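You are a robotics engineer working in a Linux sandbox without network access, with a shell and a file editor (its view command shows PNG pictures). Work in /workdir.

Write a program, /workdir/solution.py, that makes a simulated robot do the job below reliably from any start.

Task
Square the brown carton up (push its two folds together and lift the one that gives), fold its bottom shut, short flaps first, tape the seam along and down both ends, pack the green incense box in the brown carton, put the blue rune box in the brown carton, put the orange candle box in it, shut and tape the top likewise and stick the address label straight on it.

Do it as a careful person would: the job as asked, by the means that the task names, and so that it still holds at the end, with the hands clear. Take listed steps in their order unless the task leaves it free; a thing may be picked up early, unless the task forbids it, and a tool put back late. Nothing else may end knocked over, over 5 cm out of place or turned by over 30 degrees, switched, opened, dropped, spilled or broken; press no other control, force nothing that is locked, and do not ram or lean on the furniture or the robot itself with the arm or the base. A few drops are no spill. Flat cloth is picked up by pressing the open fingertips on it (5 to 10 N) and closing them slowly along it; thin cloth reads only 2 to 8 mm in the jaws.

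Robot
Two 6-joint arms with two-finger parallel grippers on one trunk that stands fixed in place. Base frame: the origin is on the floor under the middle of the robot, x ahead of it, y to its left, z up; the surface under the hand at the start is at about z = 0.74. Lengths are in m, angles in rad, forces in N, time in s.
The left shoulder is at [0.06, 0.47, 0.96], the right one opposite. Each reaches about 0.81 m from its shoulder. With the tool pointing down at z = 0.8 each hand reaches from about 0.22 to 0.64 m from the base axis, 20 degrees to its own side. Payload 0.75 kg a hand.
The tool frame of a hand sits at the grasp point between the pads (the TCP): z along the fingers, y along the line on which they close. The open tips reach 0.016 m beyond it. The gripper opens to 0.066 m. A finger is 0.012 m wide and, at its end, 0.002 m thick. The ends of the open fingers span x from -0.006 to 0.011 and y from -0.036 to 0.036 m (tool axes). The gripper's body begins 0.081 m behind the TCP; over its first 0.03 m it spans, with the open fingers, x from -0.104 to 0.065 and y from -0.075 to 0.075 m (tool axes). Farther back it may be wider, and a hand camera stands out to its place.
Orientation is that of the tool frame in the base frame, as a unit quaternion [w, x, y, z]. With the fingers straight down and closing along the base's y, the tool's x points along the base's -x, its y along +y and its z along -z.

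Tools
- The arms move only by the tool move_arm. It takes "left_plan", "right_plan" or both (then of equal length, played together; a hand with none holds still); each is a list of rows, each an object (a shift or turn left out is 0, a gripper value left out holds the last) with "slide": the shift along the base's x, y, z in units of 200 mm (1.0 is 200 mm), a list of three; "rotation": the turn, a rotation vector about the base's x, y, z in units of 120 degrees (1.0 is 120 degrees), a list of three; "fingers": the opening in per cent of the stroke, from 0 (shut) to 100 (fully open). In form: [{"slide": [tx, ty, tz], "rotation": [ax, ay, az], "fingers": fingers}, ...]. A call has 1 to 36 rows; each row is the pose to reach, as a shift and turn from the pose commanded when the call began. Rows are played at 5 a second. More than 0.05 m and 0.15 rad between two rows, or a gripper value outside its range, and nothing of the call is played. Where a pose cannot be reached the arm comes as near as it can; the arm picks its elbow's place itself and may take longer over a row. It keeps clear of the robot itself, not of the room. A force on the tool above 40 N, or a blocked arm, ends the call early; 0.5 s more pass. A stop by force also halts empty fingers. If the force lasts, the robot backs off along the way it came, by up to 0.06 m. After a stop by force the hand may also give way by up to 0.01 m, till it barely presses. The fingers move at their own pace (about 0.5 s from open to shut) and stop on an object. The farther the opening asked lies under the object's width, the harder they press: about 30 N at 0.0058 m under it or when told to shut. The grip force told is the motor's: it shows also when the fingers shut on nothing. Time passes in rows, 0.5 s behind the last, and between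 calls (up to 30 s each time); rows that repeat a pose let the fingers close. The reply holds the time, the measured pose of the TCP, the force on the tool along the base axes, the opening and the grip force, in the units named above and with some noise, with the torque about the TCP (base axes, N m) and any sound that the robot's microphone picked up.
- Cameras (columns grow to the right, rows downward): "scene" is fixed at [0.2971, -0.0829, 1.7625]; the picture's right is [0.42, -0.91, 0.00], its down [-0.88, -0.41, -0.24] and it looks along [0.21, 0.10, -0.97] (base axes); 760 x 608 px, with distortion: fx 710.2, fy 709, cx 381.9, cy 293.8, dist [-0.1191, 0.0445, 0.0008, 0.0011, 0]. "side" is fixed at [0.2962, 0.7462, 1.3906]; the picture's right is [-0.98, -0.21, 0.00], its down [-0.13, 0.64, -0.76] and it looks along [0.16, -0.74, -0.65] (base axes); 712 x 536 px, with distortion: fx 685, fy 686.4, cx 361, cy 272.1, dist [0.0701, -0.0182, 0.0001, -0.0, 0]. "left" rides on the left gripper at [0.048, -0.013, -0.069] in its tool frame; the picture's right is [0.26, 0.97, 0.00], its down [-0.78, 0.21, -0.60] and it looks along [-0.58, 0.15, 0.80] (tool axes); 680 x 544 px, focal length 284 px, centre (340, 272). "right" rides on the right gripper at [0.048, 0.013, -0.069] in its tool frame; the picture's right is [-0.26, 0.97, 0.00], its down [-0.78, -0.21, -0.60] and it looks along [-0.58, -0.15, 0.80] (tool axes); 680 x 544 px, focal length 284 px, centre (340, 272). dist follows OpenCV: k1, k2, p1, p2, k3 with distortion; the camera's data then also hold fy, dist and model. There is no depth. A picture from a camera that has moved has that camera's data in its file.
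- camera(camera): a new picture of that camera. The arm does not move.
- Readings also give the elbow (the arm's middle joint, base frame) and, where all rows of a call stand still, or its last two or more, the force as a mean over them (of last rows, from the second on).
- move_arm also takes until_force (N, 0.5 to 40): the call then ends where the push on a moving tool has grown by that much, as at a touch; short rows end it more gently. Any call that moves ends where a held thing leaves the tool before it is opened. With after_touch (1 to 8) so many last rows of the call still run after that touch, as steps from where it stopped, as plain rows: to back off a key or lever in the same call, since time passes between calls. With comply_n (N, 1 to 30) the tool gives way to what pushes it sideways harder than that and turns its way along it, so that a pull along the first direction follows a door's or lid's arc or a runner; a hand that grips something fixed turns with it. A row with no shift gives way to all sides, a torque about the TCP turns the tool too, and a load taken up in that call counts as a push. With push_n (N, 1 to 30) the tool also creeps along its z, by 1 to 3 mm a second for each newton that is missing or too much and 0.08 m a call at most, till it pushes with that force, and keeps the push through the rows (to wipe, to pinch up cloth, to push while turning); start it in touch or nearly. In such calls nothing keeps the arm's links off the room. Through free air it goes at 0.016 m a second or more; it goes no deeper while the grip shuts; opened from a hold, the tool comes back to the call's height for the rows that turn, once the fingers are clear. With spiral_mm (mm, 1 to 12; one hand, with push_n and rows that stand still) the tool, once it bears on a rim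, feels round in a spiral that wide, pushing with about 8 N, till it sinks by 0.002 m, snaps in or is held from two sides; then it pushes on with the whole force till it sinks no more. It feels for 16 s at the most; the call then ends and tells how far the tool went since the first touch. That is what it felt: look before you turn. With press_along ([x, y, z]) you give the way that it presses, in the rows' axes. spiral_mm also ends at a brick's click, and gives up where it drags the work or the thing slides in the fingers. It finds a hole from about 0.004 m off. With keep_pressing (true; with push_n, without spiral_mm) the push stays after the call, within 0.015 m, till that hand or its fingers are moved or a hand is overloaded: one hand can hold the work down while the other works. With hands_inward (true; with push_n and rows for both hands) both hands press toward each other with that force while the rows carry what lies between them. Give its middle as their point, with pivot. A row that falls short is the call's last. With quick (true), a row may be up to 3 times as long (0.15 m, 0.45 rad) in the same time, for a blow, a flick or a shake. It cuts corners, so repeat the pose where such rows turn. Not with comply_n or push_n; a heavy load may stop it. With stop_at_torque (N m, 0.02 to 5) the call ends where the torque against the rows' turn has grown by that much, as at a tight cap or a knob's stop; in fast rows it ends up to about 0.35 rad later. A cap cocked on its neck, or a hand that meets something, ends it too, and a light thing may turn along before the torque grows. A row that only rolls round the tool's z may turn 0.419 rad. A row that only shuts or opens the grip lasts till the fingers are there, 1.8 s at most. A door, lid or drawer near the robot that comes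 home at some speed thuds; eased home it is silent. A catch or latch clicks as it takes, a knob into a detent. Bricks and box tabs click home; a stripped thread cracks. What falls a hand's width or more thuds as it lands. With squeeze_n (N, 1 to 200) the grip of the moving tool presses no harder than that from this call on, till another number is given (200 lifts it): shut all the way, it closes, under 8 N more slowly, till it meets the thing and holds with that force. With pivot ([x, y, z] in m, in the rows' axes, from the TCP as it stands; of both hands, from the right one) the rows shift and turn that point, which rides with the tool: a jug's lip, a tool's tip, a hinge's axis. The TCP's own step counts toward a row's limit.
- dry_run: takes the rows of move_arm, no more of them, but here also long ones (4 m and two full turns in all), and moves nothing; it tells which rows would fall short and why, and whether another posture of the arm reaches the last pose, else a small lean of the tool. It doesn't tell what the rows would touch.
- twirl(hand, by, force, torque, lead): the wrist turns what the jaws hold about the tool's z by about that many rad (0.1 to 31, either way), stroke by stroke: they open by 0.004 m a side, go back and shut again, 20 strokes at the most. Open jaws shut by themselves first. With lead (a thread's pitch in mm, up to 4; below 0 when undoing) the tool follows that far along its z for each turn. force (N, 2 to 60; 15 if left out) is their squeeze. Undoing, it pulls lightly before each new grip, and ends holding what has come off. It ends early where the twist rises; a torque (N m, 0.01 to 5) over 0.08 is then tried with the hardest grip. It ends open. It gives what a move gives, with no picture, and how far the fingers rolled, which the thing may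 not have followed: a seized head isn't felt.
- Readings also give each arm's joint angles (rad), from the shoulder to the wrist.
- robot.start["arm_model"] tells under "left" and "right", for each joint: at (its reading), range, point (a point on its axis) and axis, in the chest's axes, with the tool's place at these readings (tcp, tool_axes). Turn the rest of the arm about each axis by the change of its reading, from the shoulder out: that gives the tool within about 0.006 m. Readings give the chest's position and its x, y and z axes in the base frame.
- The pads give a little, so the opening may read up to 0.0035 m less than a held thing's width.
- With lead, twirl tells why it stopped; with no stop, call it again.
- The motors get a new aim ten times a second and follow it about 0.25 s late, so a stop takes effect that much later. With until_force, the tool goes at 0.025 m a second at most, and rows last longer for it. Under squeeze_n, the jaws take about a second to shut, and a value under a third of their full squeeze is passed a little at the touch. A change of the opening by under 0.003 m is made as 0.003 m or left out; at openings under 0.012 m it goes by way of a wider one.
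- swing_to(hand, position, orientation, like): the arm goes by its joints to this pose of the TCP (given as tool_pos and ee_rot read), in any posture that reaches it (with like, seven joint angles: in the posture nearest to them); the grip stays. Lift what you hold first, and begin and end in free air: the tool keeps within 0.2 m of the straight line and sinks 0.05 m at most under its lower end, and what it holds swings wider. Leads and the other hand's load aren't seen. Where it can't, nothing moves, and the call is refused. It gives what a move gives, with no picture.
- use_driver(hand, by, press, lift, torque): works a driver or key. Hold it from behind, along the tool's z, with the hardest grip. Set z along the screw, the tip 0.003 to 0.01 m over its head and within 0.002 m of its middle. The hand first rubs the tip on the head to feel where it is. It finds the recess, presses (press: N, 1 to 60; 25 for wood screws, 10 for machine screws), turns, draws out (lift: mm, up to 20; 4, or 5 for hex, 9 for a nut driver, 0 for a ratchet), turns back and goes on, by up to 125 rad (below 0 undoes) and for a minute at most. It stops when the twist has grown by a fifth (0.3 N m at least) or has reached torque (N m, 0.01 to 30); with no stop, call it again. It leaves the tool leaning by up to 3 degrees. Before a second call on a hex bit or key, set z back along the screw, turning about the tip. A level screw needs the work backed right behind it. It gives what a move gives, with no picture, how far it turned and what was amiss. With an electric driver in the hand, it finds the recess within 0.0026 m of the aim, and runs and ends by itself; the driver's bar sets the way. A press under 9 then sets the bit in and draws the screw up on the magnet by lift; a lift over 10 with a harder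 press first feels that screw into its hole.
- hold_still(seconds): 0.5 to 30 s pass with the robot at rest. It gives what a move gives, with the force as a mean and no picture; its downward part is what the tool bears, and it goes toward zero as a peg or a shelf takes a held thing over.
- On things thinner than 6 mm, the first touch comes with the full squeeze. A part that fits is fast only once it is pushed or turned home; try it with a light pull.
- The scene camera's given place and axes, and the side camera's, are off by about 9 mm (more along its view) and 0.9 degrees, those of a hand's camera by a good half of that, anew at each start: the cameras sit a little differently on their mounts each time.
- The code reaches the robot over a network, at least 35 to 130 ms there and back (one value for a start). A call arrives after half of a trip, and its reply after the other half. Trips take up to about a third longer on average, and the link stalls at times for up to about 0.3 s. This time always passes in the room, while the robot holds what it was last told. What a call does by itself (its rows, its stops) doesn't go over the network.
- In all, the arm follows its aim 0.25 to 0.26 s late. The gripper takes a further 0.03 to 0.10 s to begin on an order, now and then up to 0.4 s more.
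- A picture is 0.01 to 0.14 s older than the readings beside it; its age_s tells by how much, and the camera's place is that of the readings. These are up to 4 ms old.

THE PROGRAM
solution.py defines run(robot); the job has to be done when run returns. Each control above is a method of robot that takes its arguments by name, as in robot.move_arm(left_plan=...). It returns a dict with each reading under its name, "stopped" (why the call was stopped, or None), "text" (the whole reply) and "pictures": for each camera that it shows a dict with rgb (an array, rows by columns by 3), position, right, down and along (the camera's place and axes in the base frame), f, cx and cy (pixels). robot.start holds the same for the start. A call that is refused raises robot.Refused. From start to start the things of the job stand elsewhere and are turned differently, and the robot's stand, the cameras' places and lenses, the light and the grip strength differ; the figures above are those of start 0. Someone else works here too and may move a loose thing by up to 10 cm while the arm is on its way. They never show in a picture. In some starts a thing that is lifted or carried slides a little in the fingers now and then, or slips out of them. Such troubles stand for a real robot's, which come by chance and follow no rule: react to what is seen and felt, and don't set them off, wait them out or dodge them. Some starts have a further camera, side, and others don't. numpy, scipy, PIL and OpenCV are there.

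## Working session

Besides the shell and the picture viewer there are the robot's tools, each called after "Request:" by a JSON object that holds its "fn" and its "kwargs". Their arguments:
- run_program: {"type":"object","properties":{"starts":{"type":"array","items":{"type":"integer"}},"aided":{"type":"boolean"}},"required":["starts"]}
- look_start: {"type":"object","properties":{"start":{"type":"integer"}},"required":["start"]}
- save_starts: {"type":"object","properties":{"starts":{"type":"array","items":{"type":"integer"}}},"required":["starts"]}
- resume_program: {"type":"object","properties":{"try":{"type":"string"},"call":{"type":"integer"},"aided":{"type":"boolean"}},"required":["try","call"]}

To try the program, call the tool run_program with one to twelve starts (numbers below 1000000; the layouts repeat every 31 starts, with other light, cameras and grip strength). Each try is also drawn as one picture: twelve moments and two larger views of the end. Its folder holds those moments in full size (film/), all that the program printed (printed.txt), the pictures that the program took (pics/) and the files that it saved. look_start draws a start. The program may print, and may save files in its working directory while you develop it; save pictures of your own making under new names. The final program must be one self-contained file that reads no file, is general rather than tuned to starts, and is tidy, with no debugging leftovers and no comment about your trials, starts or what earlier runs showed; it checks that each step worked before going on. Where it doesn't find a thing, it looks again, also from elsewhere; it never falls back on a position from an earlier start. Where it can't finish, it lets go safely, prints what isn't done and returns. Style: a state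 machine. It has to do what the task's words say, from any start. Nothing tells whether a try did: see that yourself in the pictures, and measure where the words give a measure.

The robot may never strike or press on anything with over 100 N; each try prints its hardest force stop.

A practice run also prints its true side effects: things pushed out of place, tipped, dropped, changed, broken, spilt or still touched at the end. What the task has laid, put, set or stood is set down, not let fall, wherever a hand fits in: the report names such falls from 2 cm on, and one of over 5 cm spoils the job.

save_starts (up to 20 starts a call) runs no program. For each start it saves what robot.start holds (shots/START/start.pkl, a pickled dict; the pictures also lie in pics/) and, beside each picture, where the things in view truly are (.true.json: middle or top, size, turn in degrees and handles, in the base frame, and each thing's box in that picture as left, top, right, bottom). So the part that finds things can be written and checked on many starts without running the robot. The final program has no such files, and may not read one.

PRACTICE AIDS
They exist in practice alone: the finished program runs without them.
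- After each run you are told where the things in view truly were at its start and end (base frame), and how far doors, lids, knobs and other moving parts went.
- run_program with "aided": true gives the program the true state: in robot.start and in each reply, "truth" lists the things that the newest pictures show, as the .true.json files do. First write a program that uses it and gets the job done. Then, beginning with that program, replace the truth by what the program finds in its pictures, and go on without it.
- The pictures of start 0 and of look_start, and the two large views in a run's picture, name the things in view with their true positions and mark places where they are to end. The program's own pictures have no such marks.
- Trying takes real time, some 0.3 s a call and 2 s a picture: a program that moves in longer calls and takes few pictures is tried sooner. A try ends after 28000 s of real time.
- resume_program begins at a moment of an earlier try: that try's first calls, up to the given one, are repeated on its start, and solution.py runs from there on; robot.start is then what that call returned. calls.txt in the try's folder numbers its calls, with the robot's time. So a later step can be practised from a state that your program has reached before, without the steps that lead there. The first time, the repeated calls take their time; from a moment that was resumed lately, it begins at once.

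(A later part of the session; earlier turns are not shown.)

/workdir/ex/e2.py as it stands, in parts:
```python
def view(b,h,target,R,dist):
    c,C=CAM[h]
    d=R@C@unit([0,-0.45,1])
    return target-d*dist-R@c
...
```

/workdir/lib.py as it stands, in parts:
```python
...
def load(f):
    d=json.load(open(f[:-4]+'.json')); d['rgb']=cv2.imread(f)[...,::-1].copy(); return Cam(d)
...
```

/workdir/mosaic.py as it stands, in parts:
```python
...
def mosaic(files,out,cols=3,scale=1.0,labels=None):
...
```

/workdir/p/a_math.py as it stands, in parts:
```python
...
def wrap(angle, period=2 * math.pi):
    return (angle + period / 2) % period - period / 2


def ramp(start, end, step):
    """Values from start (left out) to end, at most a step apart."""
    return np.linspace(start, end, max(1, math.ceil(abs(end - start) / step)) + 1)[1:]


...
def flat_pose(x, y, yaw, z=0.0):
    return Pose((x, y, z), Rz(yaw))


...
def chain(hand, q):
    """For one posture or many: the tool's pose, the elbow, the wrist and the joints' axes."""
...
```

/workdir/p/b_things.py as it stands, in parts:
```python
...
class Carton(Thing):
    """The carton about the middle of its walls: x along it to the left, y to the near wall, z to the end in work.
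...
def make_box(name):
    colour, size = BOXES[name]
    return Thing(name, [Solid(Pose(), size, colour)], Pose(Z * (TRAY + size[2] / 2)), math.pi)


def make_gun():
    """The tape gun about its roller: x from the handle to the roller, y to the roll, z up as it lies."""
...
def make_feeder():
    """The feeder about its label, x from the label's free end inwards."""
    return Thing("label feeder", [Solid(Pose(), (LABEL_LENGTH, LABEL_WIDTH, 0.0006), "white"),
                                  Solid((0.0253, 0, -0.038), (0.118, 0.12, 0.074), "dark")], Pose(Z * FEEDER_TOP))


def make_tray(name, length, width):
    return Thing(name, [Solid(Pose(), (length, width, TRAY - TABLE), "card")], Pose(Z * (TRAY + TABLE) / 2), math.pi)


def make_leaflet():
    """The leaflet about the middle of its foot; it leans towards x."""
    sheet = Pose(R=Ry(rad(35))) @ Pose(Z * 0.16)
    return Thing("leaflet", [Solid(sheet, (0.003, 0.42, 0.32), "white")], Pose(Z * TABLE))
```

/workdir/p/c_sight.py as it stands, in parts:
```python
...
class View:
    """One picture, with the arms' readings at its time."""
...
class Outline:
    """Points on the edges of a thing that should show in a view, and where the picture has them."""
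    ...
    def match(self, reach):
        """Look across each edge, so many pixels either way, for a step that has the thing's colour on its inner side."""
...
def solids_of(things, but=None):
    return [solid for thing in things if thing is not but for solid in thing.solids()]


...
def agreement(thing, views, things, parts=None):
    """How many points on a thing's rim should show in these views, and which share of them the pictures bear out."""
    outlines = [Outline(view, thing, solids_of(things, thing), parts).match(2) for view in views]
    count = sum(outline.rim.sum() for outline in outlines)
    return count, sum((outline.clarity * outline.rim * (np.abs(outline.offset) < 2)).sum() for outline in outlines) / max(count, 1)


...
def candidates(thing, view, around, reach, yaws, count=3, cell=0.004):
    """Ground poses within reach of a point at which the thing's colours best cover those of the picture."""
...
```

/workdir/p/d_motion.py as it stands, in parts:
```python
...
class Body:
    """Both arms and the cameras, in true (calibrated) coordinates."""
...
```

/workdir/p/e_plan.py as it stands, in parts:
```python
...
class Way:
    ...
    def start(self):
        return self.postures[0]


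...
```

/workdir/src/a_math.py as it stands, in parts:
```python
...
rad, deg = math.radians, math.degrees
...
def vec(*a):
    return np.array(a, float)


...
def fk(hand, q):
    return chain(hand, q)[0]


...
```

```bash
cd /workdir; for f in ex/gun.py ex/gun2.py ex/tp.py ex/e32.py ex/e33.py; do echo "### $f"; cat $f; done
```

```text
### ex/gun.py
def gunR(th,psi):
    t=vec(math.cos(rad(th)),math.sin(rad(th)),0); gx=-(math.cos(rad(psi))*t+math.sin(rad(psi))*Z); gz=-np.cross(t,Z)
    return np.column_stack([gx,np.cross(gz,gx),gz])
GRIP=Pose((-0.178,0.032,-0.007),Ry(rad(10))@axes_from(-Z,X))
GUN6=flat_pose(0.569,-0.523,rad(27),0.778)@Pose((0.141,-0.05,0))
def take_gun(b):
    R=b.right; T=GUN6@GRIP
    q=branch(R,[T.moved(Z*0.12),T]); b.play({R:b.joint_path(R,q)}); b.go({R:T.moved(Z*0.06)},opening=0.045); b.settle(R); b.go({R:T},0.015); log(st(R))
    b.grip(R,0); R.load=(5.9,GRIP.inv()@vec(-0.12,0.04,0))
    b.go({R:T.moved(Z*0.03)},0.008); b.go({R:T.moved(Z*0.2)},0.015)
def gun_err(b):
    t=b.truth['red tape gun']; G=b.right.pose@GRIP.inv()
    return f"gun{'=' if 'red tape gun' in b.live else '~'} dc={np.round(G.R.T@(t['centre']-G@vec(-0.141,0.05,0))*1000)} dh={np.round(G.R.T@(t['handles'][0]-G@vec(-0.235,0.032,0))*1000)} w={b.right.width*1000:.1f}"
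def pin(U,f,back=0,V=0):
    F=U@Pose((0,0.07675,0.0008),Rx(rad(f))); T=F@Pose((-0.085,0,0.05),aim(0,60))
    return T.moved(-T.R[:,2]*back),-Z*V,T.inv()@(F@vec(-0.06,0,0))
### ex/gun2.py
def gun_grip(beta,tipx=-0.173,depth=-0.025):
    R=Ry(-rad(beta))@axes_from(-Z,X); return at_pt(vec(tipx,0.032,depth+0.00625*abs(math.sin(rad(beta)))),R,vec(0.00325,0,0.016))
def take2(b,G,beta=15,az=-90,tilt=50,tipx=-0.173):
    """az: where the gun's z tilts to, in its own frame"""
    R=b.right; grip=gun_grip(beta,tipx); T=G@grip; pv=vec(0,-0.0125,-0.026)
    def tl(a): 
        K=Pose(pv,rv(np.cross(Z,vec(math.cos(rad(az)),math.sin(rad(az)),0))*rad(a)))@Pose(-pv)
        low=min((K@vec(*p))[2] for p in((0,-0.0125,-0.026),(0.0125,0,-0.026),(0,-0.008,-0.029),(-0.187,0.005,-0.029),(0.008,0,-0.029)))
        return G@K.moved(Z*(-0.029-low))
    az_=az
    q=branch(R,[T.moved(Z*0.12),T,tl(tilt)@grip,(tl(tilt)@grip).moved(Z*0.1-X*0.05)]); b.play({R:b.joint_path(R,q)})
    b.go({R:T.moved(G.R@vec(-0.006,0,0.06))},opening=0.04); b.settle(R); b.go({R:T.moved(G.R@vec(-0.004,0,0.012))},0.015); b.settle(R); b.go({R:T.moved(-Z*0.001)},0.004); log(st(R))
    b.grip(R,0); grip=G.inv()@R.pose; R.load=(4,grip.inv()@vec(-0.175,0.04,0))
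    b.trace({R:[tl(a)@grip for a in np.linspace(0,tilt,11)[1:]]}); log(st(R)); R.load=(5.9,grip.inv()@vec(-0.12,0.04,0))
    b.go({R:R.aim.moved(Z*0.04-X*0.02)},0.012); b.go({R:R.aim.moved(Z*0.12-X*0.1)},0.02)
    return grip
def gerr(b,grip):
    t=b.truth['red tape gun']; G=b.right.pose@grip.inv()
    return f"gun{'=' if 'red tape gun' in b.live else '~'} dc={np.round(G.R.T@(t['centre']-G@vec(-0.141,0.05,0))*1000)} dh={np.round(G.R.T@(t['handles'][0]-G@vec(-0.235,0.032,0))*1000)} w={b.right.width*1000:.1f}"
def put2(b,G,grip,az=-100,tilt=55):
    R=b.right; pv=vec(0,-0.0125,-0.026)
    def tl(a): 
        K=Pose(pv,rv(np.cross(Z,vec(math.cos(rad(az)),math.sin(rad(az)),0))*rad(a)))@Pose(-pv)
        low=min((K@vec(*p))[2] for p in((0,-0.0125,-0.026),(0.0125,0,-0.026),(0,-0.008,-0.029),(-0.187,0.005,-0.029),(0.008,0,-0.029)))
        return G@K.moved(Z*(-0.029-low))
    T=tl(tilt)@grip
    q=branch(R,[T.moved(Z*0.16-X*0.12),T.moved(Z*0.04-X*0.02),T,G@grip]); b.play({R:b.joint_path(R,q)})
    b.go({R:[T.moved(Z*0.04-X*0.02),T.moved(Z*0.012)]},0.02); b.settle(R); b.go({R:T},0.004); R.load=(4,grip.inv()@vec(-0.175,0.04,0))
    b.trace({R:[tl(a)@grip for a in np.linspace(tilt,0,11)[1:]]}); R.load=None; b.go({R:R.aim}); log(st(R)); b.grip(R,0.04)
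    b.go({R:[R.aim.moved(Z*0.06+G.R@X*-0.006),R.aim.moved(Z*0.14-X*0.05)]})
### ex/tp.py
GRIP46=Pose((-0.179,0.0333,-0.006),rv(vec(-3.111,-0.0092,-0.4108)))
def hold(U,x,z,F=0,lean=50): return at_pt(U@vec(x,0,z),U.R@aim(180,lean),RC),-Z*F,RC
def gp(U,grip,x,z,psi,F=(0,0),y=0):
    return Pose(U@vec(x,y,z),gunR(deg(U.yaw),psi))@grip,U.R@vec(F[0],0,F[1]),grip.inv().p
def rollat(b,U,grip): return np.round((U.inv()@b.right.pose@grip.inv()).p*1e3,1)
GRIP50=Pose((-0.1843+0.001,0.0323,-0.0106+0.003),rv(vec(3.1382,-0.0036,0.1447)))
def brace(U,z,F=0,x=-0.03): return at_pt(U@vec(x,-0.058,z),U.R@aim(135,58),RC),-Z*F,RC
### ex/e32.py
def run(robot):
    grip=GRIP50; b=carry_on(robot,{'right':(5.9,grip.inv()@vec(-0.12,0.04,0))}); L,R=b.left,b.right
    cam(b,'side','scene'); U=upframe(true_carton(b))
    def r_(n,*c): cam(b,'side','scene',*c); log(n,'roll',rollat(b,U,grip),st(R),'|',st(L)[17:]); true_carton(b); log('   ',gerr(b,grip))
    q=branch(L,[hold(U,0.05,0.09)[0],hold(U,0.05,0)[0],brace(U,0.03)[0]]); st_=b.joint_path(L,q); st_[0].opening=0.066; b.play({L:st_}); b.settle(L)
    pushes(b,{L:[hold(U,0.05,z,np.interp(z,[0.003,0.05],[15,0])) for z in np.linspace(0.07,0.003,12)]}); r_('held')
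    b.go({R:gp(U,grip,-0.14,-0.055,92)[0]},0.02); b.settle(R)
    pushes(b,{R:[gp(U,grip,x,-0.055,92,(f,0)) for x,f in((-0.135,0),(-0.13,0),(-0.126,0),(-0.126,2),(-0.126,4),(-0.126,4))]}); r_('on wall')
    for z0,z1 in((-0.055,-0.04),(-0.04,-0.02),(-0.02,0.0)):
        pushes(b,{R:[gp(U,grip,-0.126,z,92,(4,0)) for z in np.linspace(z0,z1,4)[1:]]}); log('up',rollat(b,U,grip))
    r_('up')
    pushes(b,{R:[gp(U,grip,x,z,92,(f,0)) for x,z,f in ((-0.125,0.008,2),(-0.123,0.016,0),(-0.118,0.021,0),(-0.112,0.021,0))]+[gp(U,grip,-0.108,0.0155,92,(0,-f)) for f in (0,3,6)]}); r_('over')
    pushes(b,{R:[gp(U,grip,x,0.0155,92,(0,-6)) for x in np.linspace(-0.108,0.0,14)]}); r_('along')
    b.go({L:[hold(U,0.06,0.04)[0],hold(U,0.1,0.05)[0],brace(U,0.04)[0].moved(U.R@vec(0.08,-0.05,0)),brace(U,0.03)[0].moved(U.R@vec(0,-0.01,0))]},opening=0.0); b.settle(L)
    pushes(b,{L:[brace(U,0.01),brace(U,0.003),brace(U,0.003,6),brace(U,0.003,12),brace(U,0.003,15)]}); r_('left on')
    pushes(b,{R:[gp(U,grip,x,0.0155,np.interp(x,[0,0.105],[92,40]),(0,-6)) for x in np.linspace(0.0,0.108,20)]}); r_('along')
    pushes(b,{R:[gp(U,grip,0.1135+0.0125*math.sin(a),0.003+0.0125*math.cos(a),40-a*9,(-3*math.sin(a),-4*math.cos(a))) for a in np.linspace(0,math.pi/2,7)]}); r_('corner')
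    pushes(b,{R:[gp(U,grip,0.126,z,25,(-4,0)) for z in np.linspace(0,-0.055,8)]}); r_('down')
    for psi in(35,45,55):
        pushes(b,{R:[gp(U,grip,0.126,-0.055,p,(-4,0)) for p in (psi-5,psi)]}); r_('tilt %d'%psi)
    b.go({R:gp(U,grip,0.14,-0.055,55)[0]},0.005); r_('off'); b.go({R:gp(U,grip,0.17,-0.055,55)[0]},0.005); r_('off'); b.go({R:gp(U,grip,0.18,0.05,70)[0]},0.01)
    b.go({R:gp(U,grip,0.05,0.12,85,y=0.16)[0]}); b.go({L:L.aim.moved(Z*0.1+U.R@vec(0.15,-0.1,0))},opening=0.066); r_('free','left')
    save(b)
### ex/e33.py
def run(robot):
    grip=GRIP50; b=carry_on(robot,{'right':(5.9,grip.inv()@vec(-0.12,0.04,0))}); L,R=b.left,b.right
    cam(b,'side','scene'); U=upframe(true_carton(b))
    def r_(n,*c): cam(b,'side','scene',*c); log(n,'roll',rollat(b,U,grip),st(R)[20:]); true_carton(b); log('   ',gerr(b,grip))
    pushes(b,{R:[gp(U,grip,x,z,p,(0,-f)) for x,z,p,f in((0.112,0.0155,38,5),(0.118,0.0155,35,2),(0.124,0.015,32,0),(0.13,0.012,29,0),(0.135,0.006,27,0),(0.136,0.0,25,0),(0.134,-0.005,25,0))]}); r_('past')
    pushes(b,{R:[gp(U,grip,x,-0.006,25,(-f,0)) for x,f in((0.13,0),(0.126,0),(0.126,2),(0.126,4),(0.126,5))]}); r_('on')
    for z0,z1 in((-0.006,-0.02),(-0.02,-0.04),(-0.04,-0.06)):
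        pushes(b,{R:[gp(U,grip,0.126,z,25,(-5,0)) for z in np.linspace(z0,z1,4)[1:]]}); log('down',rollat(b,U,grip))
    r_('down')
    for psi in(35,45,55,65,75):
        pushes(b,{R:[gp(U,grip,0.126,-0.06,p,(-4,0)) for p in (psi-5,psi)]}); r_('tilt %d'%psi)
    b.go({R:gp(U,grip,0.14,-0.06,75)[0]},0.005); r_('off'); b.go({R:gp(U,grip,0.17,-0.06,75)[0]},0.005); r_('off'); b.go({R:gp(U,grip,0.18,0.05,70)[0]},0.01)
    b.go({R:gp(U,grip,0.05,0.12,85,y=0.16)[0]}); b.go({L:L.aim.moved(Z*0.1+U.R@vec(0.15,-0.1,0))},opening=0.066); r_('free','left')
    save(b)
```

```bash
cd /workdir; for f in ex/cl.py ex/cl2.py ex/pk.py ex/lb.py ex/e39.py ex/e40.py src/dbg.py mk.sh sl.sh show.sh last.sh lib.py; do echo "### $f"; cat $f; done
```

```text
### ex/cl.py
def clamp_pose(a,az,gam=42,at=(0,0),out=0.0):
    """in a frame at the walls' centre, x to the left, y to the robot, z up; az>0: wrist toward the robot"""
    return at_pt(vec(a.side*(0.1135+out),at[0],at[1]),Rx(-rad(az))@aim(180 if a.side>0 else 0,90-gam),FC)
def clamp(b,K0,K1,az,at=(0,0),N=8,lift=0.006,half=None,gam=42):
    L,R=b.left,b.right; A=(L,R)
    def P(a,K,out=0): return K@clamp_pose(a,az[a.hand],gam,at,out)
    def mid(u):
        K=K0.toward(K1,u)
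        if half is not None:
            low=min((K.R@vec(0,y,z))[2] for y in half[0] for z in half[1]); K.p[2]=0.74-low
        return K.moved(Z*lift)
    for a in A:
        q=branch(a,[P(a,K0,0.04).moved(Z*0.08),P(a,K0),P(a,mid(0.5)),P(a,K1),P(a,K1,0.04).moved(Z*0.08)]); s=b.joint_path(a,q); s[0].opening=0.066; b.play({a:s})
    b.go({a:P(a,K0,0.02) for a in A}); b.settle(L,R); cam(b,'side')
    def do(seq,name): pushes(b,{a:[(P(a,K),-K.R@X*a.side*f+Z*0.5*f/N,FC) for K,f in seq] for a in A}); cam(b,'side','scene'); log(name,st(L),'|',st(R)); true_carton(b)
    b.go({a:P(a,K0) for a in A},0.006)
    do([(K0,N*i/4) for i in range(1,5)],'squeeze')
    n=max(6,int(K0.gap(K1)[1]/0.16))
    do([(K0.toward(mid(0),u),N) for u in(0.5,1)]+[(mid(u),N) for u in np.linspace(0,0.5,n+1)[1:]],'half')
    do([(mid(u),N) for u in np.linspace(0.5,1,n+1)[1:]]+[(mid(1).toward(K1,u),N) for u in(0.4,0.7,1)],'down')
    do([(K1,N*i/4) for i in range(3,-1,-1)],'ease')
    b.go({a:P(a,K1,0.02) for a in A},0.008)
    b.go({a:P(a,K1,0.045).moved(Z*0.12) for a in A}); cam(b,'side','scene'); true_carton(b)
### ex/cl2.py
def tip_over(b,K0,K1,az=50,at=(0.03,0.01),N=7,gam=15):
    L,R=b.left,b.right; A=(L,R)
    def P(a,K,out=0): return K@clamp_pose(a,az,gam,at,out)
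    def mid(u):
        K=K0.toward(K1,u); low=min((K.R@vec(0,y,z))[2] for y in (-0.0785,0.0785) for z in (-0.1265,0.054)); K.p[2]=0.74-low+0.012
        return K
    for a in A:
        q=branch(a,[P(a,K0,0.03).moved(Z*0.08),P(a,K0),P(a,mid(0.5)),P(a,K1),P(a,K1,0.03).moved(Z*0.08)]); s=b.joint_path(a,q); s[0].opening=0.066; b.play({a:s})
    b.go({a:P(a,K0,0.02) for a in A}); b.settle(L,R); cam(b,'side')
    def do(seq,name): pushes(b,{a:[(P(a,K),-K.R@X*a.side*f+Z*0.5*f/N,FC) for K,f in seq] for a in A}); cam(b,'side','scene'); log(name,st(L),'|',st(R)); true_carton(b)
    b.go({a:P(a,K0) for a in A},0.006)
    do([(K0,N*i/4) for i in range(1,5)],'squeeze')
    do([(K0.toward(mid(0),u),N) for u in(0.5,1)]+[(mid(u),N) for u in np.linspace(0,0.5,9)[1:]],'half')
    do([(mid(u),N) for u in np.linspace(0.5,1,9)[1:]]+[(mid(1).toward(K1,u),N) for u in(0.4,0.7,1)],'down')
    do([(K1,N*i/4) for i in range(3,-1,-1)],'ease')
    b.go({a:P(a,K1,0.02) for a in A},0.008)
    b.go({a:P(a,K1,0.035).moved(Z*0.12) for a in A}); cam(b,'side','scene'); true_carton(b)
### ex/pk.py
MID=vec(0.004,0,0.016)
def swing_long(b,U,f0,f1,r=0.058):
    """both long flaps at once, outward if f1<f0"""
    L,R=b.left,b.right; A=(L,R); way=np.sign(f1-f0)
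    def at(a,f,F=0.0):
        t=rad(f); s=-a.side; off=way*0.004
        p=vec(a.side*0.004,s*(0.07675-r*math.sin(t)+off*math.cos(t)),0.0008+r*math.cos(t)+off*math.sin(t)); n=way*vec(0,-s*math.cos(t),-math.sin(t))
        Rt=aim(180,40) if a is L else aim(0,40)
        return at_pt(U@p,U.R@Rt,MID),U.R@n*F,MID
    s0=f0-way*18
    for a in A:
        q=branch(a,[at(a,s0)[0].moved(Z*0.045),at(a,f0)[0],at(a,f1)[0]]); st_=b.joint_path(a,q); st_[0].opening=0; b.play({a:st_})
    b.go({a:at(a,s0)[0] for a in A}); b.settle(L,R); cam(b,'side','scene')
    pushes(b,{a:[at(a,f,np.interp(abs(f-s0),[14,24,80],[0,1.5,3.5])) for f in np.linspace(s0,f1,int(abs(f1-s0)/6)+2)[1:]] for a in A}); rep(b,'at'); cam(b,'side'); true_carton(b)
    pushes(b,{a:[at(a,f,0) for f in np.linspace(f1,f1-way*55,9)[1:]] for a in A})
    b.go({a:[a.aim.moved(Z*0.06),a.aim.moved(Z*0.1+U.R@X*a.side*0.12)] for a in A}); cam(b,'side','scene'); true_carton(b)
def boxpose(b,n):
    t=b.truth[n]; return flat_pose(t['centre'][0],t['centre'][1],rad(t['yaw']),t['centre'][2])
def pack(b,a,U,name,B,h,w,at,lean,tilt,off=0.0):
    """B: box frame, x along its length"""
    best_=None
    for flip in(0,180):
        g=Pose(R=Rz(rad(flip)))@at_pt(vec(off,0,h/2-0.016),aim(0,lean),MID)
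        P=U@Pose((at[0],at[1],-0.0965+h/2+0.003+w/2*abs(math.sin(rad(tilt)))),Rx(rad(tilt))@Rz(rad(180 if a.side>0 else 0)-rad(flip)))
        s=max([slack(q) for q in ik(a.hand,B@g)]+[-1]); log(flip,s)
        if best_ is None or s>best_[0]: best_=(s,g,P)
    _,g,P=best_; T=B@g
    q=branch(a,[T.moved(Z*0.15),T]); st_=b.joint_path(a,q); st_[0].opening=0.066; b.play({a:st_})
    b.go({a:T.moved(Z*0.03)}); b.settle(a); b.go({a:T},0.008); log(st(a)); b.grip(a,0); log(st(a))
    b.go({a:T.moved(Z*0.22)}); T=P@g
    H=Pose(T.p+Z*0.21+U.R@X*a.side*0.03,rv(U.R@Y*a.side*0.2)@T.R); M=Pose(T.p+Z*0.09,rv(U.R@Y*a.side*0.05)@T.R); q=branch(a,[H,M,T]); b.play({a:b.joint_path(a,q)}); b.go({a:M}); b.settle(a); b.go({a:T},0.01); log(st(a)); cam(b,'side','scene'); true_carton(b); log(b.truth[name])
    b.grip(a,w+0.008); b.go({a:[M,H]},0.02); jgo(b,a,at_tip(vec(0.35,0.28*a.side,1.02),aim(-50*a.side,10))); cam(b,'side','scene'); true_carton(b)
    t=b.truth[name]; log(name in b.live,U.inv()@t['centre'],t['yaw'],t['tilt'])
### ex/lb.py
def lab(b):
    t=b.truth['address label']; return f"label{'=' if 'address label' in b.live else '~'} {t['centre']} size {t['size']} yaw {t['yaw']} tilt {t['tilt']} z {t['foot_top_z']} "+str({k:v for k,v in t.items() if k not in('name','centre','size','yaw','tilt','foot_top_z','box')})
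def lpose(F,x,z,pitch,roll=90): return at_pt(F@vec(x,0,z),F.R@aim(0,90-pitch,roll),TIP)
### ex/e39.py
def run(robot):
    b=carry_on(robot); L,R=b.left,b.right; A=(L,R)
    b.go({a:a.aim.moved(Z*0.14) for a in A})
    jgo(b,R,at_tip(vec(0.45,-0.2,1.05),aim(60,40)))
    F=flat_pose(0.622,0.315,rad(9),0.824)
    for roll in(90,-90): log([np.degrees(q).round() for q in ik('left',lpose(F,-0.045,0,30,roll))])
    q=branch(L,[lpose(F,-0.09,0.14,40),lpose(F,-0.075,0,30),lpose(F,-0.045,0,30),lpose(F,-0.09,0.15,30)]); b.swing(L,q)
    b.go({L:[lpose(F,-0.08,0.03,30),lpose(F,-0.07,0,30)]},opening=0.02); b.settle(L); cam(b,'side','left')
    b.go({L:lpose(F,-0.044,0,30)},0.006); log(st(L)); cam(b,'side','left'); b.grip(L,0); log(st(L),L.squeeze); cam(b,'side','left'); log(lab(b))
    for x,z in((-0.044,0.012),(-0.046,0.03),(-0.05,0.06),(-0.06,0.1),(-0.09,0.15)):
        b.go({L:lpose(F,x,z,30)},0.005); cam(b,'side','scene'); log(st(L)); log(lab(b))
    cam(b,'left')
    save(b)
### ex/e40.py
def run(robot):
    b=carry_on(robot); L,R=b.left,b.right; A=(L,R)
    cam(b,'side','scene'); U=upframe(true_carton(b))
    F=U@flat_pose(0,0.028,math.pi,0.0035)
    def r_(n): 
        cam(b,'side'); log(n,st(L)); t=b.truth['address label']; log('   ',np.round((F.inv()@t['centre'])*1e3),'yaw',round(t['yaw']-deg(U.yaw)+90,1),'tilt',t['tilt'],t['foot_top_z'],'address label' in b.live)
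    def rp(x,z,f=0,y=0): return at_pt(F@vec(x,y,z),F.R@aim(180,45),RC),-Z*f,RC
    q=branch(L,[lpose(F,-0.02,0.1,30),lpose(F,-0.044,0.012,30)]); b.play({L:b.joint_path(L,q)}); b.settle(L); r_('over')
    b.go({L:lpose(F,-0.02,0.068,30)},0.006); r_('touch')
    for z in(0.05,0.03,0.013):
        b.go({L:lpose(F,0.057-math.sqrt(0.1**2-z*z),z,30)},0.004); r_('z %.3f'%z)
    q=branch(R,[rp(0.06,0.05)[0],rp(0.04,0)[0]]); s=b.joint_path(R,q); s[0].opening=0; b.play({R:s}); b.settle(R)
    pushes(b,{R:[rp(0.04,z,f) for z,f in((0.03,0),(0.015,0),(0.006,0),(0,0),(0,3),(0,6),(0,6))]}); r_('pressed')
    pushes(b,{R:[rp(x,0,6) for x in np.linspace(0.04,0.0,6)]}); r_('wiped')
    b.grip(L,0.012); r_('open'); b.go({L:lpose(F,-0.075,0.016,30)},0.005); r_('back'); b.go({L:lpose(F,-0.16,0.08,30)}); r_('away')
    pushes(b,{R:[rp(x,0,6) for x in np.linspace(0.0,-0.052,8)]}); r_('wiped')
    b.go({R:[rp(-0.05,0.03)[0],rp(0.12,0.1)[0]]}); r_('done'); b.wait(5); r_('later'); true_carton(b)
    b.play({L:[Step(L.goal,0.066)]}); look_at(b,L,F@vec(-0.12,-0.1,0.09),F@vec(0,0,0),-Z)
    save(b)
### src/dbg.py


# ---- debugging aids (experiments only)
import pickle
np.set_printoptions(precision=4, suppress=True, linewidth=170)
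_LOG = open('log.txt', 'w')
def log(*a): print(*a, file=_LOG); _LOG.flush()
_call = Body.call
def _dcall(self, name, **kw):
    if not hasattr(self, 'rec'): self.rec = []; self.truth = {t['name']: t for t in self.robot.start.get('truth', [])}; self.live = set()
    r = _call(self, name, **kw)
    for t in r.get('truth', []): self.truth[t['name']] = t
    self.live = {t['name'] for t in r.get('truth', [])}
    self.rec.append((name, kw, {k: v for k, v in r.items() if k != 'pictures'}, {h: (a.sent.p, a.sent.R, a.goal, a.offsets, a.asked) for h, a in self.arms.items()}))
    if r.get('stopped'): log(len(self.rec), 'STOP', r['stopped'][:150])
    for k in r:
        if 'reach' in k or 'sound' in k or 'hear' in k or 'micro' in k: log(len(self.rec), k, r[k])
    return r
Body.call = _dcall
def save(b): pickle.dump(b.rec, open('rec.pkl', 'wb'))
def cam(b, *cs):
    for c in cs: p = b.call('camera', camera=c)['pictures'][c]
    return p
def st(a):
    return f"{a.hand[0]} tip={np.round(a.tip*1000).astype(int)} err={np.round((a.tip-a.aim@TIP)*1000,1)} rot={np.round(np.degrees(lg(a.pose.R@a.aim.R.T)),1)} F={np.round(a.force)} w={a.width*1000:.1f}"
def cart(b):
    T = b.truth; s = f'#{len(b.rec)} '
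    if 'brown carton' in T: t = T['brown carton']; s += f"C{'=' if 'brown carton' in b.live else '~'}{t['centre']} yaw {t['yaw']} tilt {t['tilt']} "
    for n, t in sorted(T.items()):
        if 'now' in t and n in b.live and (abs(t['now']) > 1.5) and n!='brown carton back wall': s += ''.join(w[0] for w in n.split()[2:]) + '=' + str(int(t['now'])) + ' '
    return s
def best(arm, pose):
    c = [q for q in ik(arm.hand, pose) if slack(q) > 0.02]
    return min(c, key=lambda q: np.abs(q - arm.goal).sum())
def jgo(b, arm, pose): return b.play({arm: b.joint_path(arm, best(arm, pose))})
OFF6 = {'left': np.radians([1.3, 1., -1.3, -3.6, 0.3, -1.3]), 'right': np.radians([0.5, 0.1, 0, -1.7, 0.5, -5.6])}
def begin(robot, sync=True):
    b = Body(robot)
    for h, a in b.arms.items(): a.offsets = OFF6[h]; a.goal = a.q
    if sync:
        for a in b.arms.values(): b.swing(a, a.q + vec(0, -0.03, 0, 0, 0, 0))
    else:
        for a in b.arms.values():
            a.asked=a.read + sag_and_friction(a.hand, a.read)[0]; a.sent = fk(a.hand, a.asked)
        b.wait()
    return b
def touch(b, arms):
    """lower onto the table, give the height error"""
    pass
def gun_true(b):
    t=b.truth['red tape gun']; return f"gun{'=' if 'red tape gun' in b.live else '~'} {t['centre']} yaw {t['yaw']} tilt {t['tilt']} h {t['handles'][0]} z {t['foot_top_z']}"
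def names(b): return [t for n,t in b.truth.items() if n in b.live and not any(k in n for k in('carton','box','board','cloth','feeder','label','gun'))]
def branch(arm,poses):
    """first posture from which the whole path can be followed best"""
    out=[]
    for q0 in ik(arm.hand,poses[0]):
        q=q0; s=slack(q); e=0
        for a,c in zip(poses,poses[1:]):
            for p in line(a,c,0.03):
                q=follow(arm.hand,q,p); s=min(s,slack(q)); g=fk(arm.hand,q).gap(p); e=max(e,g[0]+0.2*g[1])
        out.append((min(s,0.25)-100*max(0,e-0.001)-0.02*np.abs(q0-arm.goal).sum(),s,e,q0,q))
    out.sort(key=lambda x:-x[0]); log(arm.hand,'branch slack %.2f err %.4f'%out[0][1:3],np.degrees(out[0][3]).round(),np.degrees(out[0][4]).round())
    return out[0][3]
def true_carton(b,quiet=False):
    T={n:b.truth[n] for n in b.live}; th=None; flaps={}; pts={}
    for n,t in T.items():
        w=n.split()
        if n=='brown carton': pts['front']=t['centre']
        elif n.startswith('brown carton') and w[-1]=='wall': pts[w[2]]=t['centre']; th=180-t['now'] if w[2]=='back' else t['now']
        elif n.startswith('brown carton') and w[-1]=='flap': k=(w[2],1 if w[3]=='top' else -1); flaps[k]=t['now']; pts[k]=t['centre']
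    old=getattr(b,'tc',None)
    if th is None: th=old.skew if old else 90
    if old: flaps={**old.flaps,**flaps}
    if len(pts)<3: log('carton not seen'); return old
    c=Carton(Pose(),th,flaps); P=c.plates(); a=np.array([P[k].pose.p for k in pts]); d=np.array(list(pts.values()))
    R=Rotation.align_vectors(d-d.mean(0),a-a.mean(0))[0].as_matrix(); c.pose=Pose(d.mean(0)-R@a.mean(0),R); b.tc=c
    if not quiet: log(f"#{len(b.rec)} TC {np.round(c.pose.p*1e3)} head {deg(c.pose.yaw):.1f} z {np.round(R[:,2],2)} skew {th:.1f} rms {np.abs(c.pose@a-d).max()*1e3:.1f}",' '.join(f"{k[0][0]}{'bt'[k[1]>0]}{'=' if k in pts else '~'}{v:.0f}" for k,v in sorted(flaps.items(),key=lambda x:(x[0][1],x[0][0])) if abs(v)>2))
    return c
def camT(hand):
    s=SIDE[hand]; M=np.column_stack([[0.26*s,0.97,0],[-0.78,0.21*s,-0.60],[-0.58,0.15*s,0.80]]); u,_,vt=np.linalg.svd(M)
    return Pose((0.048,-0.013*s,-0.069),u@vt)
def look_at(b,a,eye,target,down):
    z=unit(np.asarray(target)-eye); R=axes_from(z,np.cross(down,z)); jgo(b,a,Pose(eye,R)@camT(a.hand).inv()); b.settle(a); return cam(b,a.hand)
def carry_on(robot,loads={},presses={}):
    """go on from a resumed moment without moving the arms"""
    b=Body(robot)
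    for h,a in b.arms.items():
        a.offsets=OFF6[h]; a.goal=a.q; a.load=loads.get(h); a.sent=Pose(*SENT[h][:2]); a.goal=np.array(SENT[h][2]); a.asked=follow(h,a.read,a.sent)
    return b
### mk.sh
#!/bin/bash
cat src/a_math.py src/b_motion.py src/c_things.py src/dbg.py "$@" > solution.py; python3 -m py_compile solution.py
### sl.sh
#!/bin/bash
d=$(./last.sh); cut -c1-200 $d/log.txt; tail -8 $d/printed.txt | cut -c1-300
[ $# -gt 0 ] && python3 crop.py "$@"
### show.sh
#!/bin/bash
# show.sh [cols] [scale] [grep]
d=$(./last.sh); cut -c1-220 $d/log.txt; cat $d/printed.txt | tail -8 | cut -c1-300
python3 mosaic.py v/m.png ${1:-4} ${2:-0.6} $(ls $d/pics/*.png | grep -v /000_ | grep -E "${3:-.}" | tail -${4:-12})
### last.sh
#!/bin/bash
ls -d /workdir/runs/* | tail -${1:-1} | head -1
### lib.py
import json,glob,pickle,sys,os
exec(open('/workdir/src/kin.py').read()); exec(open('/workdir/src/cam0.py').read())
from mosaic import mosaic
def load(f):
    d=json.load(open(f[:-4]+'.json')); d['rgb']=cv2.imread(f)[...,::-1].copy(); return Cam(d)
def truth(s):
    th={}
    for f in glob.glob(f'/workdir/shots/{s}/pics/*.true.json'):
        for t in json.load(open(f))['things']: th[t['name']]=t
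    return th
def grid(im,res,step=0.02):
    im=im.copy(); h,w=im.shape[:2]; k=step/res
    for i in range(-40,41):
        x=int(round(w/2+i*k)); y=int(round(h/2-i*k))
        ov=im.copy(); cv2.line(ov,(x,0),(x,h),(0,255,255),1); cv2.line(ov,(0,y),(w,y),(0,255,255),1); im=cv2.addWeighted(ov,0.3,im,0.7,0)
        cv2.putText(im,str(int(round(i*step*1000))),(x+1,h-4),0,0.35,(255,255,0),1); cv2.putText(im,str(int(round(i*step*1000))),(2,y-1),0,0.35,(255,255,0),1)
    return im
```

View /workdir/start0/pics/000_scene.png

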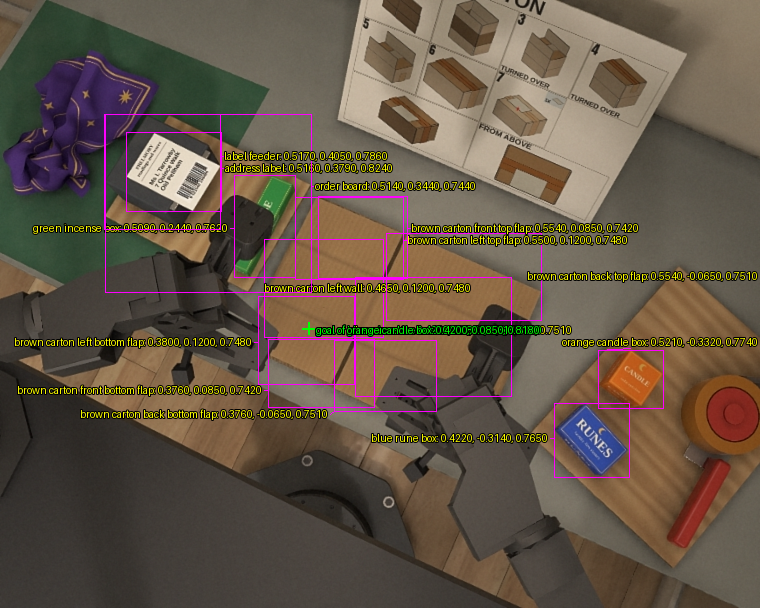

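```bash
cd /workdir; ls shots/6 shots/6/pics; python3 - <<'E'
import json
d=json.load(open('shots/6/pics/000_scene.true.json'))
for t in d['things']: print(t)
E
cat mosaic.py crop.py; ls runs | tail -3; ls runs/$(ls runs | tail -1)
```

```text
shots/6:
pics
start.pkl

shots/6/pics:
000_left.json
000_left.png
000_left.true.json
000_right.json
000_right.png
000_right.true.json
000_scene.json
000_scene.png
000_scene.true.json
000_side.json
000_side.png
000_side.true.json
{'name': 'brown carton', 'centre': [0.465, 0.035, 0.742], 'size': [0.22, 0.101, 0.004], 'yaw': -90.0, 'tilt': 0, 'foot_top_z': [0.74, 0.743]}
{'name': 'green incense box', 'centre': [0.488, 0.293, 0.762], 'size': [0.15, 0.036, 0.026], 'yaw': -78.0, 'tilt': 0, 'foot_top_z': [0.749, 0.775], 'box': [96, 270, 120, 285]}
{'name': 'brown carton inside', 'top': [0.42, 0.035, 0.818], 'size': [0.208, 0.138], 'yaw': -90.0}
{'name': 'blue rune box', 'centre': [0.417, -0.432, 0.765], 'size': [0.085, 0.052, 0.032], 'yaw': -78.0, 'tilt': 0, 'foot_top_z': [0.749, 0.781], 'box': [572, 321, 638, 366]}
{'name': 'orange candle box', 'centre': [0.508, -0.388, 0.774], 'size': [0.055, 0.055, 0.05], 'yaw': -67.0, 'tilt': 0, 'foot_top_z': [0.749, 0.799], 'box': [550, 259, 604, 310]}
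{'name': 'address label', 'centre': [0.622, 0.315, 0.824], 'size': [0.076, 0.114, 0.0], 'yaw': -81.0, 'tilt': 0, 'foot_top_z': [0.823, 0.825], 'box': [109, 152, 157, 223]}
{'name': 'brown carton back bottom flap', 'centre': [0.376, -0.115, 0.751], 'handles': [[0.346, -0.151, 0.751]], 'moves': 'turns', 'axis': [0.0, -1.0, 0.0], 'pivot': [0.414, -0.115, 0.751], 'now': 0.0, 'shut_open': [90.0, 0.0], 'box': [327, 336, 468, 391]}
{'name': 'brown carton left bottom flap', 'centre': [0.38, 0.07, 0.748], 'handles': [[0.35, 0.046, 0.749]], 'moves': 'turns', 'axis': [0.0, -1.0, 0.03], 'pivot': [0.418, 0.07, 0.748], 'now': 0.0, 'shut_open': [90.0, 0.0], 'box': [230, 331, 327, 382]}
{'name': 'brown carton front bottom flap', 'centre': [0.376, 0.035, 0.742], 'handles': [[0.346, 0.071, 0.742]], 'moves': 'turns', 'axis': [0.0, 1.0, 0.0], 'pivot': [0.414, 0.035, 0.742], 'now': 0.0, 'shut_open': [90.0, 0.0], 'box': [231, 337, 370, 387]}
{'name': 'brown carton back wall', 'centre': [0.465, -0.115, 0.751], 'moves': 'turns', 'axis': [-1.0, 0.0, 0.0], 'pivot': [0.465, -0.225, 0.749], 'now': 178.0, 'shut_open': [90.0, 0.0], 'box': [328, 274, 471, 337]}
{'name': 'brown carton left wall', 'centre': [0.465, 0.07, 0.748], 'moves': 'turns', 'axis': [-1.0, 0.0, 0.0], 'pivot': [0.465, -0.005, 0.749], 'now': 2.0, 'shut_open': [90.0, 0.0], 'box': [236, 273, 333, 334]}
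{'name': 'brown carton left top flap', 'centre': [0.55, 0.07, 0.748], 'handles': [[0.58, 0.07, 0.748]], 'moves': 'turns', 'axis': [0.0, 1.0, -0.03], 'pivot': [0.512, 0.07, 0.748], 'now': 0.0, 'shut_open': [90.0, 0.0], 'box': [241, 230, 334, 276]}
{'name': 'brown carton back top flap', 'centre': [0.554, -0.115, 0.751], 'handles': [[0.584, -0.115, 0.751]], 'moves': 'turns', 'axis': [0.0, 1.0, 0.0], 'pivot': [0.516, -0.115, 0.751], 'now': 0.0, 'shut_open': [90.0, 0.0], 'box': [335, 230, 469, 279]}
{'name': 'brown carton front top flap', 'centre': [0.554, 0.035, 0.742], 'handles': [[0.584, 0.035, 0.742]], 'moves': 'turns', 'axis': [0.0, -1.0, 0.0], 'pivot': [0.516, 0.035, 0.742], 'now': 0.0, 'shut_open': [90.0, 0.0], 'box': [247, 229, 338, 276]}
{'name': 'order board', 'centre': [0.587, 0.309, 0.744], 'size': [0.19, 0.26, 0.009], 'yaw': -81.0, 'tilt': 0, 'foot_top_z': [0.74, 0.749], 'box': [91, 151, 208, 290]}
import sys,cv2,numpy as np
def mosaic(files,out,cols=3,scale=1.0,labels=None):
    ims=[cv2.imread(f) if isinstance(f,str) else f for f in files]
    ims=[cv2.resize(i,None,fx=scale,fy=scale,interpolation=cv2.INTER_AREA) for i in ims]
    h=max(i.shape[0] for i in ims);w=max(i.shape[1] for i in ims)
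    rows=(len(ims)+cols-1)//cols
    M=np.zeros((rows*h,cols*w,3),np.uint8)
    for k,i in enumerate(ims):
        r,c=divmod(k,cols)
        M[r*h:r*h+i.shape[0],c*w:c*w+i.shape[1]]=i
        t=labels[k] if labels else (files[k][-28:] if isinstance(files[k],str) else str(k))
        cv2.putText(M,t,(c*w+4,r*h+14),0,0.45,(0,255,255),1)
    cv2.imwrite(out,M)
if __name__=='__main__':
    mosaic(sys.argv[4:],sys.argv[1],int(sys.argv[2]),float(sys.argv[3]))
import sys,cv2,numpy as np,glob,subprocess,re
d=subprocess.check_output('./last.sh').decode().strip()
cam=sys.argv[1]; x0,y0,x1,y1=map(int,sys.argv[2].split(',')); cols=int(sys.argv[3]); sc=float(sys.argv[4]); sel=sys.argv[5] if len(sys.argv)>5 else '-12:'
fs=[f for f in sorted(glob.glob(d+f'/pics/*_{cam}.png')) if '/000_' not in f]
fs=eval(f'fs[{sel}]') if ':' in sel else [fs[int(i)] for i in sel.split(',')]
T=[]
for f in fs:
    im=cv2.imread(f)[y0:y1,x0:x1]; im=cv2.resize(im,None,fx=sc,fy=sc,interpolation=cv2.INTER_CUBIC if sc>1 else cv2.INTER_AREA); im=(255*(im/255.)**0.75).astype('u1')
    cv2.putText(im,f.split('/')[-1][:3],(3,14),0,0.5,(0,255,255),1); T.append(im)
cols=min(cols,len(T))
while len(T)%cols: T.append(T[0]*0)
cv2.imwrite('v/m.png',np.vstack([np.hstack(T[i:i+cols]) for i in range(0,len(T),cols)]))
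060_start6
061_start6
062_start6
calls.txt
film
film.png
log.txt
pics
printed.txt
rec.pkl
solution.py
```

```bash
cd /workdir; cat > core.py <<'E'
"""offline loader of the program's parts"""
import glob,json,pickle,sys,os,time
for _f in sorted(glob.glob('/workdir/p/[a-y]_*.py')): exec(compile(open(_f).read(),_f,'exec'))
from mosaic import mosaic
np.set_printoptions(precision=4, suppress=True, linewidth=170)
class Still:
    class Refused(Exception): pass
    def __init__(s,start): s.start=start
def shot(n): return pickle.load(open(f'/workdir/shots/{n}/start.pkl','rb'))
def truth(s):
    th={}
    for f in glob.glob(f'/workdir/shots/{s}/pics/*.true.json'):
        for t in json.load(open(f))['things']: th[t['name']]=t
    return th
def draw(view,things,scale=1,reach=2,others=None):
    im=np.clip(view.rgb[...,::-1],0,255); im=(255*(im/255.)**0.8).astype('u1').copy()
    im=cv2.resize(im,None,fx=scale,fy=scale,interpolation=cv2.INTER_CUBIC)
    for t in things:
        o=Outline(view,t,solids_of(others or things,t)).match(reach)
        for p,c,r in zip(o.pixels,o.clarity,o.rim):
            cv2.circle(im,tuple(np.int32((p+0.5)*scale*8-4)),8,((0,255,0) if r else (255,255,0)) if c>0.5 else (0,0,255),-1,shift=3)
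    return im
E
python3 - <<'E'
exec(open('/workdir/core.py').read())
import collections
S=collections.defaultdict(list)
for n in range(31):
    T=truth(n)
    for k,t in T.items():
        if 'carton' not in k: S[k].append((n,t.get('size'),t.get('centre'),t.get('yaw')))
for k,v in S.items():
    print(k,len(v),collections.Counter(str(x[1]) for x in v).most_common(5))
for h in('left','right'):
    T=fk(h,vec(1.1,-0.45,2.2,0,1.1,0)); print(T.p,T.R[:,2],chain(h,vec(1.1,-0.45,2.2,0,1.1,0))[1])
print(shot(0).keys()); print({k:v for k,v in shot(0)['pictures']['scene'].items() if k!='rgb'})
E
```

```text
green incense box 31 [('[0.15, 0.036, 0.026]', 31)]
blue rune box 31 [('[0.085, 0.052, 0.032]', 31)]
orange candle box 31 [('[0.055, 0.055, 0.05]', 31)]
address label 31 [('[0.076, 0.114, 0.0]', 31)]
order board 17 [('[0.19, 0.26, 0.009]', 17)]
label feeder 18 [('[0.12, 0.118, 0.075]', 18)]
red tape gun 11 [('[0.307, 0.125, 0.058]', 11)]
tape gun board 7 [('[0.27, 0.34, 0.009]', 7)]
purple moon cloth 1 [('None', 1)]
[0.1853 0.2239 1.0115] [ 0.1304 -0.2562 -0.9578] [0.0253 0.5381 1.2562]
[ 0.1853 -0.2239  1.0115] [ 0.1304  0.2562 -0.9578] [ 0.0253 -0.5381  1.2562]
dict_keys(['stopped', 'text', 'time', 'left_tool_pos', 'left_ee_rot', 'left_wrist_force', 'left_wrist_torque', 'left_gripper_width', 'left_finger_force', 'left_joint angles', 'left_elbow', 'right_tool_pos', 'right_ee_rot', 'right_wrist_force', 'right_wrist_torque', 'right_gripper_width', 'right_finger_force', 'right_joint angles', 'right_elbow', 'chest position', 'chest axes', 'pictures', 'arm_model'])
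{'position': array([ 0.2971, -0.0829,  1.7625]), 'right': array([ 0.4249, -0.9052,  0.    ]), 'down': array([-0.8794, -0.4128, -0.2373]), 'along': array([ 0.2148,  0.1008, -0.9714]), 'f': 710.2, 'cx': 381.9, 'cy': 293.8, 'fy': 709.0, 'dist': array([-0.1191,  0.0445,  0.0008,  0.0011,  0.    ]), 'model': 'radial', 'age_s': 0.108}
```

```bash
cd /workdir; cat > t1.py <<'E'
exec(open('/workdir/core.py').read())
def tpose(t): return flat_pose(t['centre'][0],t['centre'][1],rad(t['yaw']))
def search(thing,view,around,reach,things,n=24,count=3):
    best=None
    for score,ground in candidates(thing,view,around,reach,ramp(0,thing.symmetry,thing.symmetry/n),count):
        thing.put(ground); fit([thing.shift],[(view,thing)],things,(8,5,3,2))
        c,share=agreement(thing,[view],things)
        if best is None or score+share>best[0]: best=(score+share,thing.ground,score,share,c)
    thing.put(best[1]); return best
ims=[]
for n in map(int,sys.argv[1:]):
    t0=time.process_time()
    b=Body(Still(shot(n))); T=truth(n); v=View(b.scene,shot(n)['pictures']['scene'],b.arms)
    things=[]; s=f'{n:2d} '
    for th,around,reach,k in [(make_box('blue rune box'),(0.5,-0.4),0.3,18),(make_box('orange candle box'),(0.5,-0.4),0.3,12),(make_box('green incense box'),(0.5,0.3),0.3,24),
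        (make_feeder(),(0.5,0.35),0.3,36),(make_gun(),(0.5,-0.45),0.3,48),(Carton(),(0.45,0),0.2,36),(make_tray('left tray',0.19,0.26),(0.5,0.35),0.25,24),(make_tray('right tray',0.27,0.34),(0.5,-0.45),0.25,24),(make_leaflet(),(0.7,0),0.25,36)]:
        r=search(th,v,vec(*around),reach,things,k); things.append(th)
        t=T.get({'label feeder':'address label','left tray':'order board','right tray':'tape gun board'}.get(th.name,th.name))
        s+=f'| {th.name[:5]} {r[2]:.2f} {r[3]:.2f} '
        if t: s+=f"{(th.ground.p[0]-t['centre'][0])*1e3:.0f},{(th.ground.p[1]-t['centre'][1])*1e3:.0f},{wrap(deg(th.ground.yaw)-t['yaw'],360):.0f}"
    print(s,'%.1fs'%(time.process_time()-t0)); ims.append(draw(v,things))
mosaic(ims,'v/m.png',2,1.0,sys.argv[1:])
E
python3 t1.py 0 1 2 3
```

```text
 0 | blue  0.70 0.98 30,-17,-180| orang 0.57 0.88 31,-18,180| green 0.12 0.71 28,-14,-180| label 0.59 0.89 26,-14,90| tape  0.42 0.86 | brown 0.65 0.85 29,-16,-179| left  0.52 0.42 -17,-226,93| right 0.41 0.99 | leafl 0.07 0.00  2.1s
 1 | blue  0.83 0.98 -0,1,1| orang 0.69 0.96 0,1,-89| green 0.38 1.00 1,-1,-180| label 0.64 0.84 2,-1,89| tape  0.32 0.12 | brown 0.66 0.90 2,-0,-180| left  0.20 0.67 | right 0.29 0.74 -0,2,0| leafl 0.39 0.15  2.2s
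 2 | blue  0.78 0.98 12,-3,179| orang 0.70 1.00 12,-4,91| green 0.54 0.98 16,-4,179| label 0.68 0.90 16,-4,89| tape  0.41 0.86 | brown 0.71 0.99 | left  0.35 0.80 | right 0.34 0.91 | leafl 0.16 0.35  2.3s
 3 | blue  0.78 0.98 17,37,-1| orang 0.62 0.95 17,36,1| green 0.16 0.71 28,45,179| label 0.71 0.91 30,42,89| tape  0.51 0.76 | brown 0.48 0.31 -104,-50,-90| left  0.48 0.66 -208,-207,-80| right 0.46 0.96 | leafl 0.49 0.72  2.3s
```

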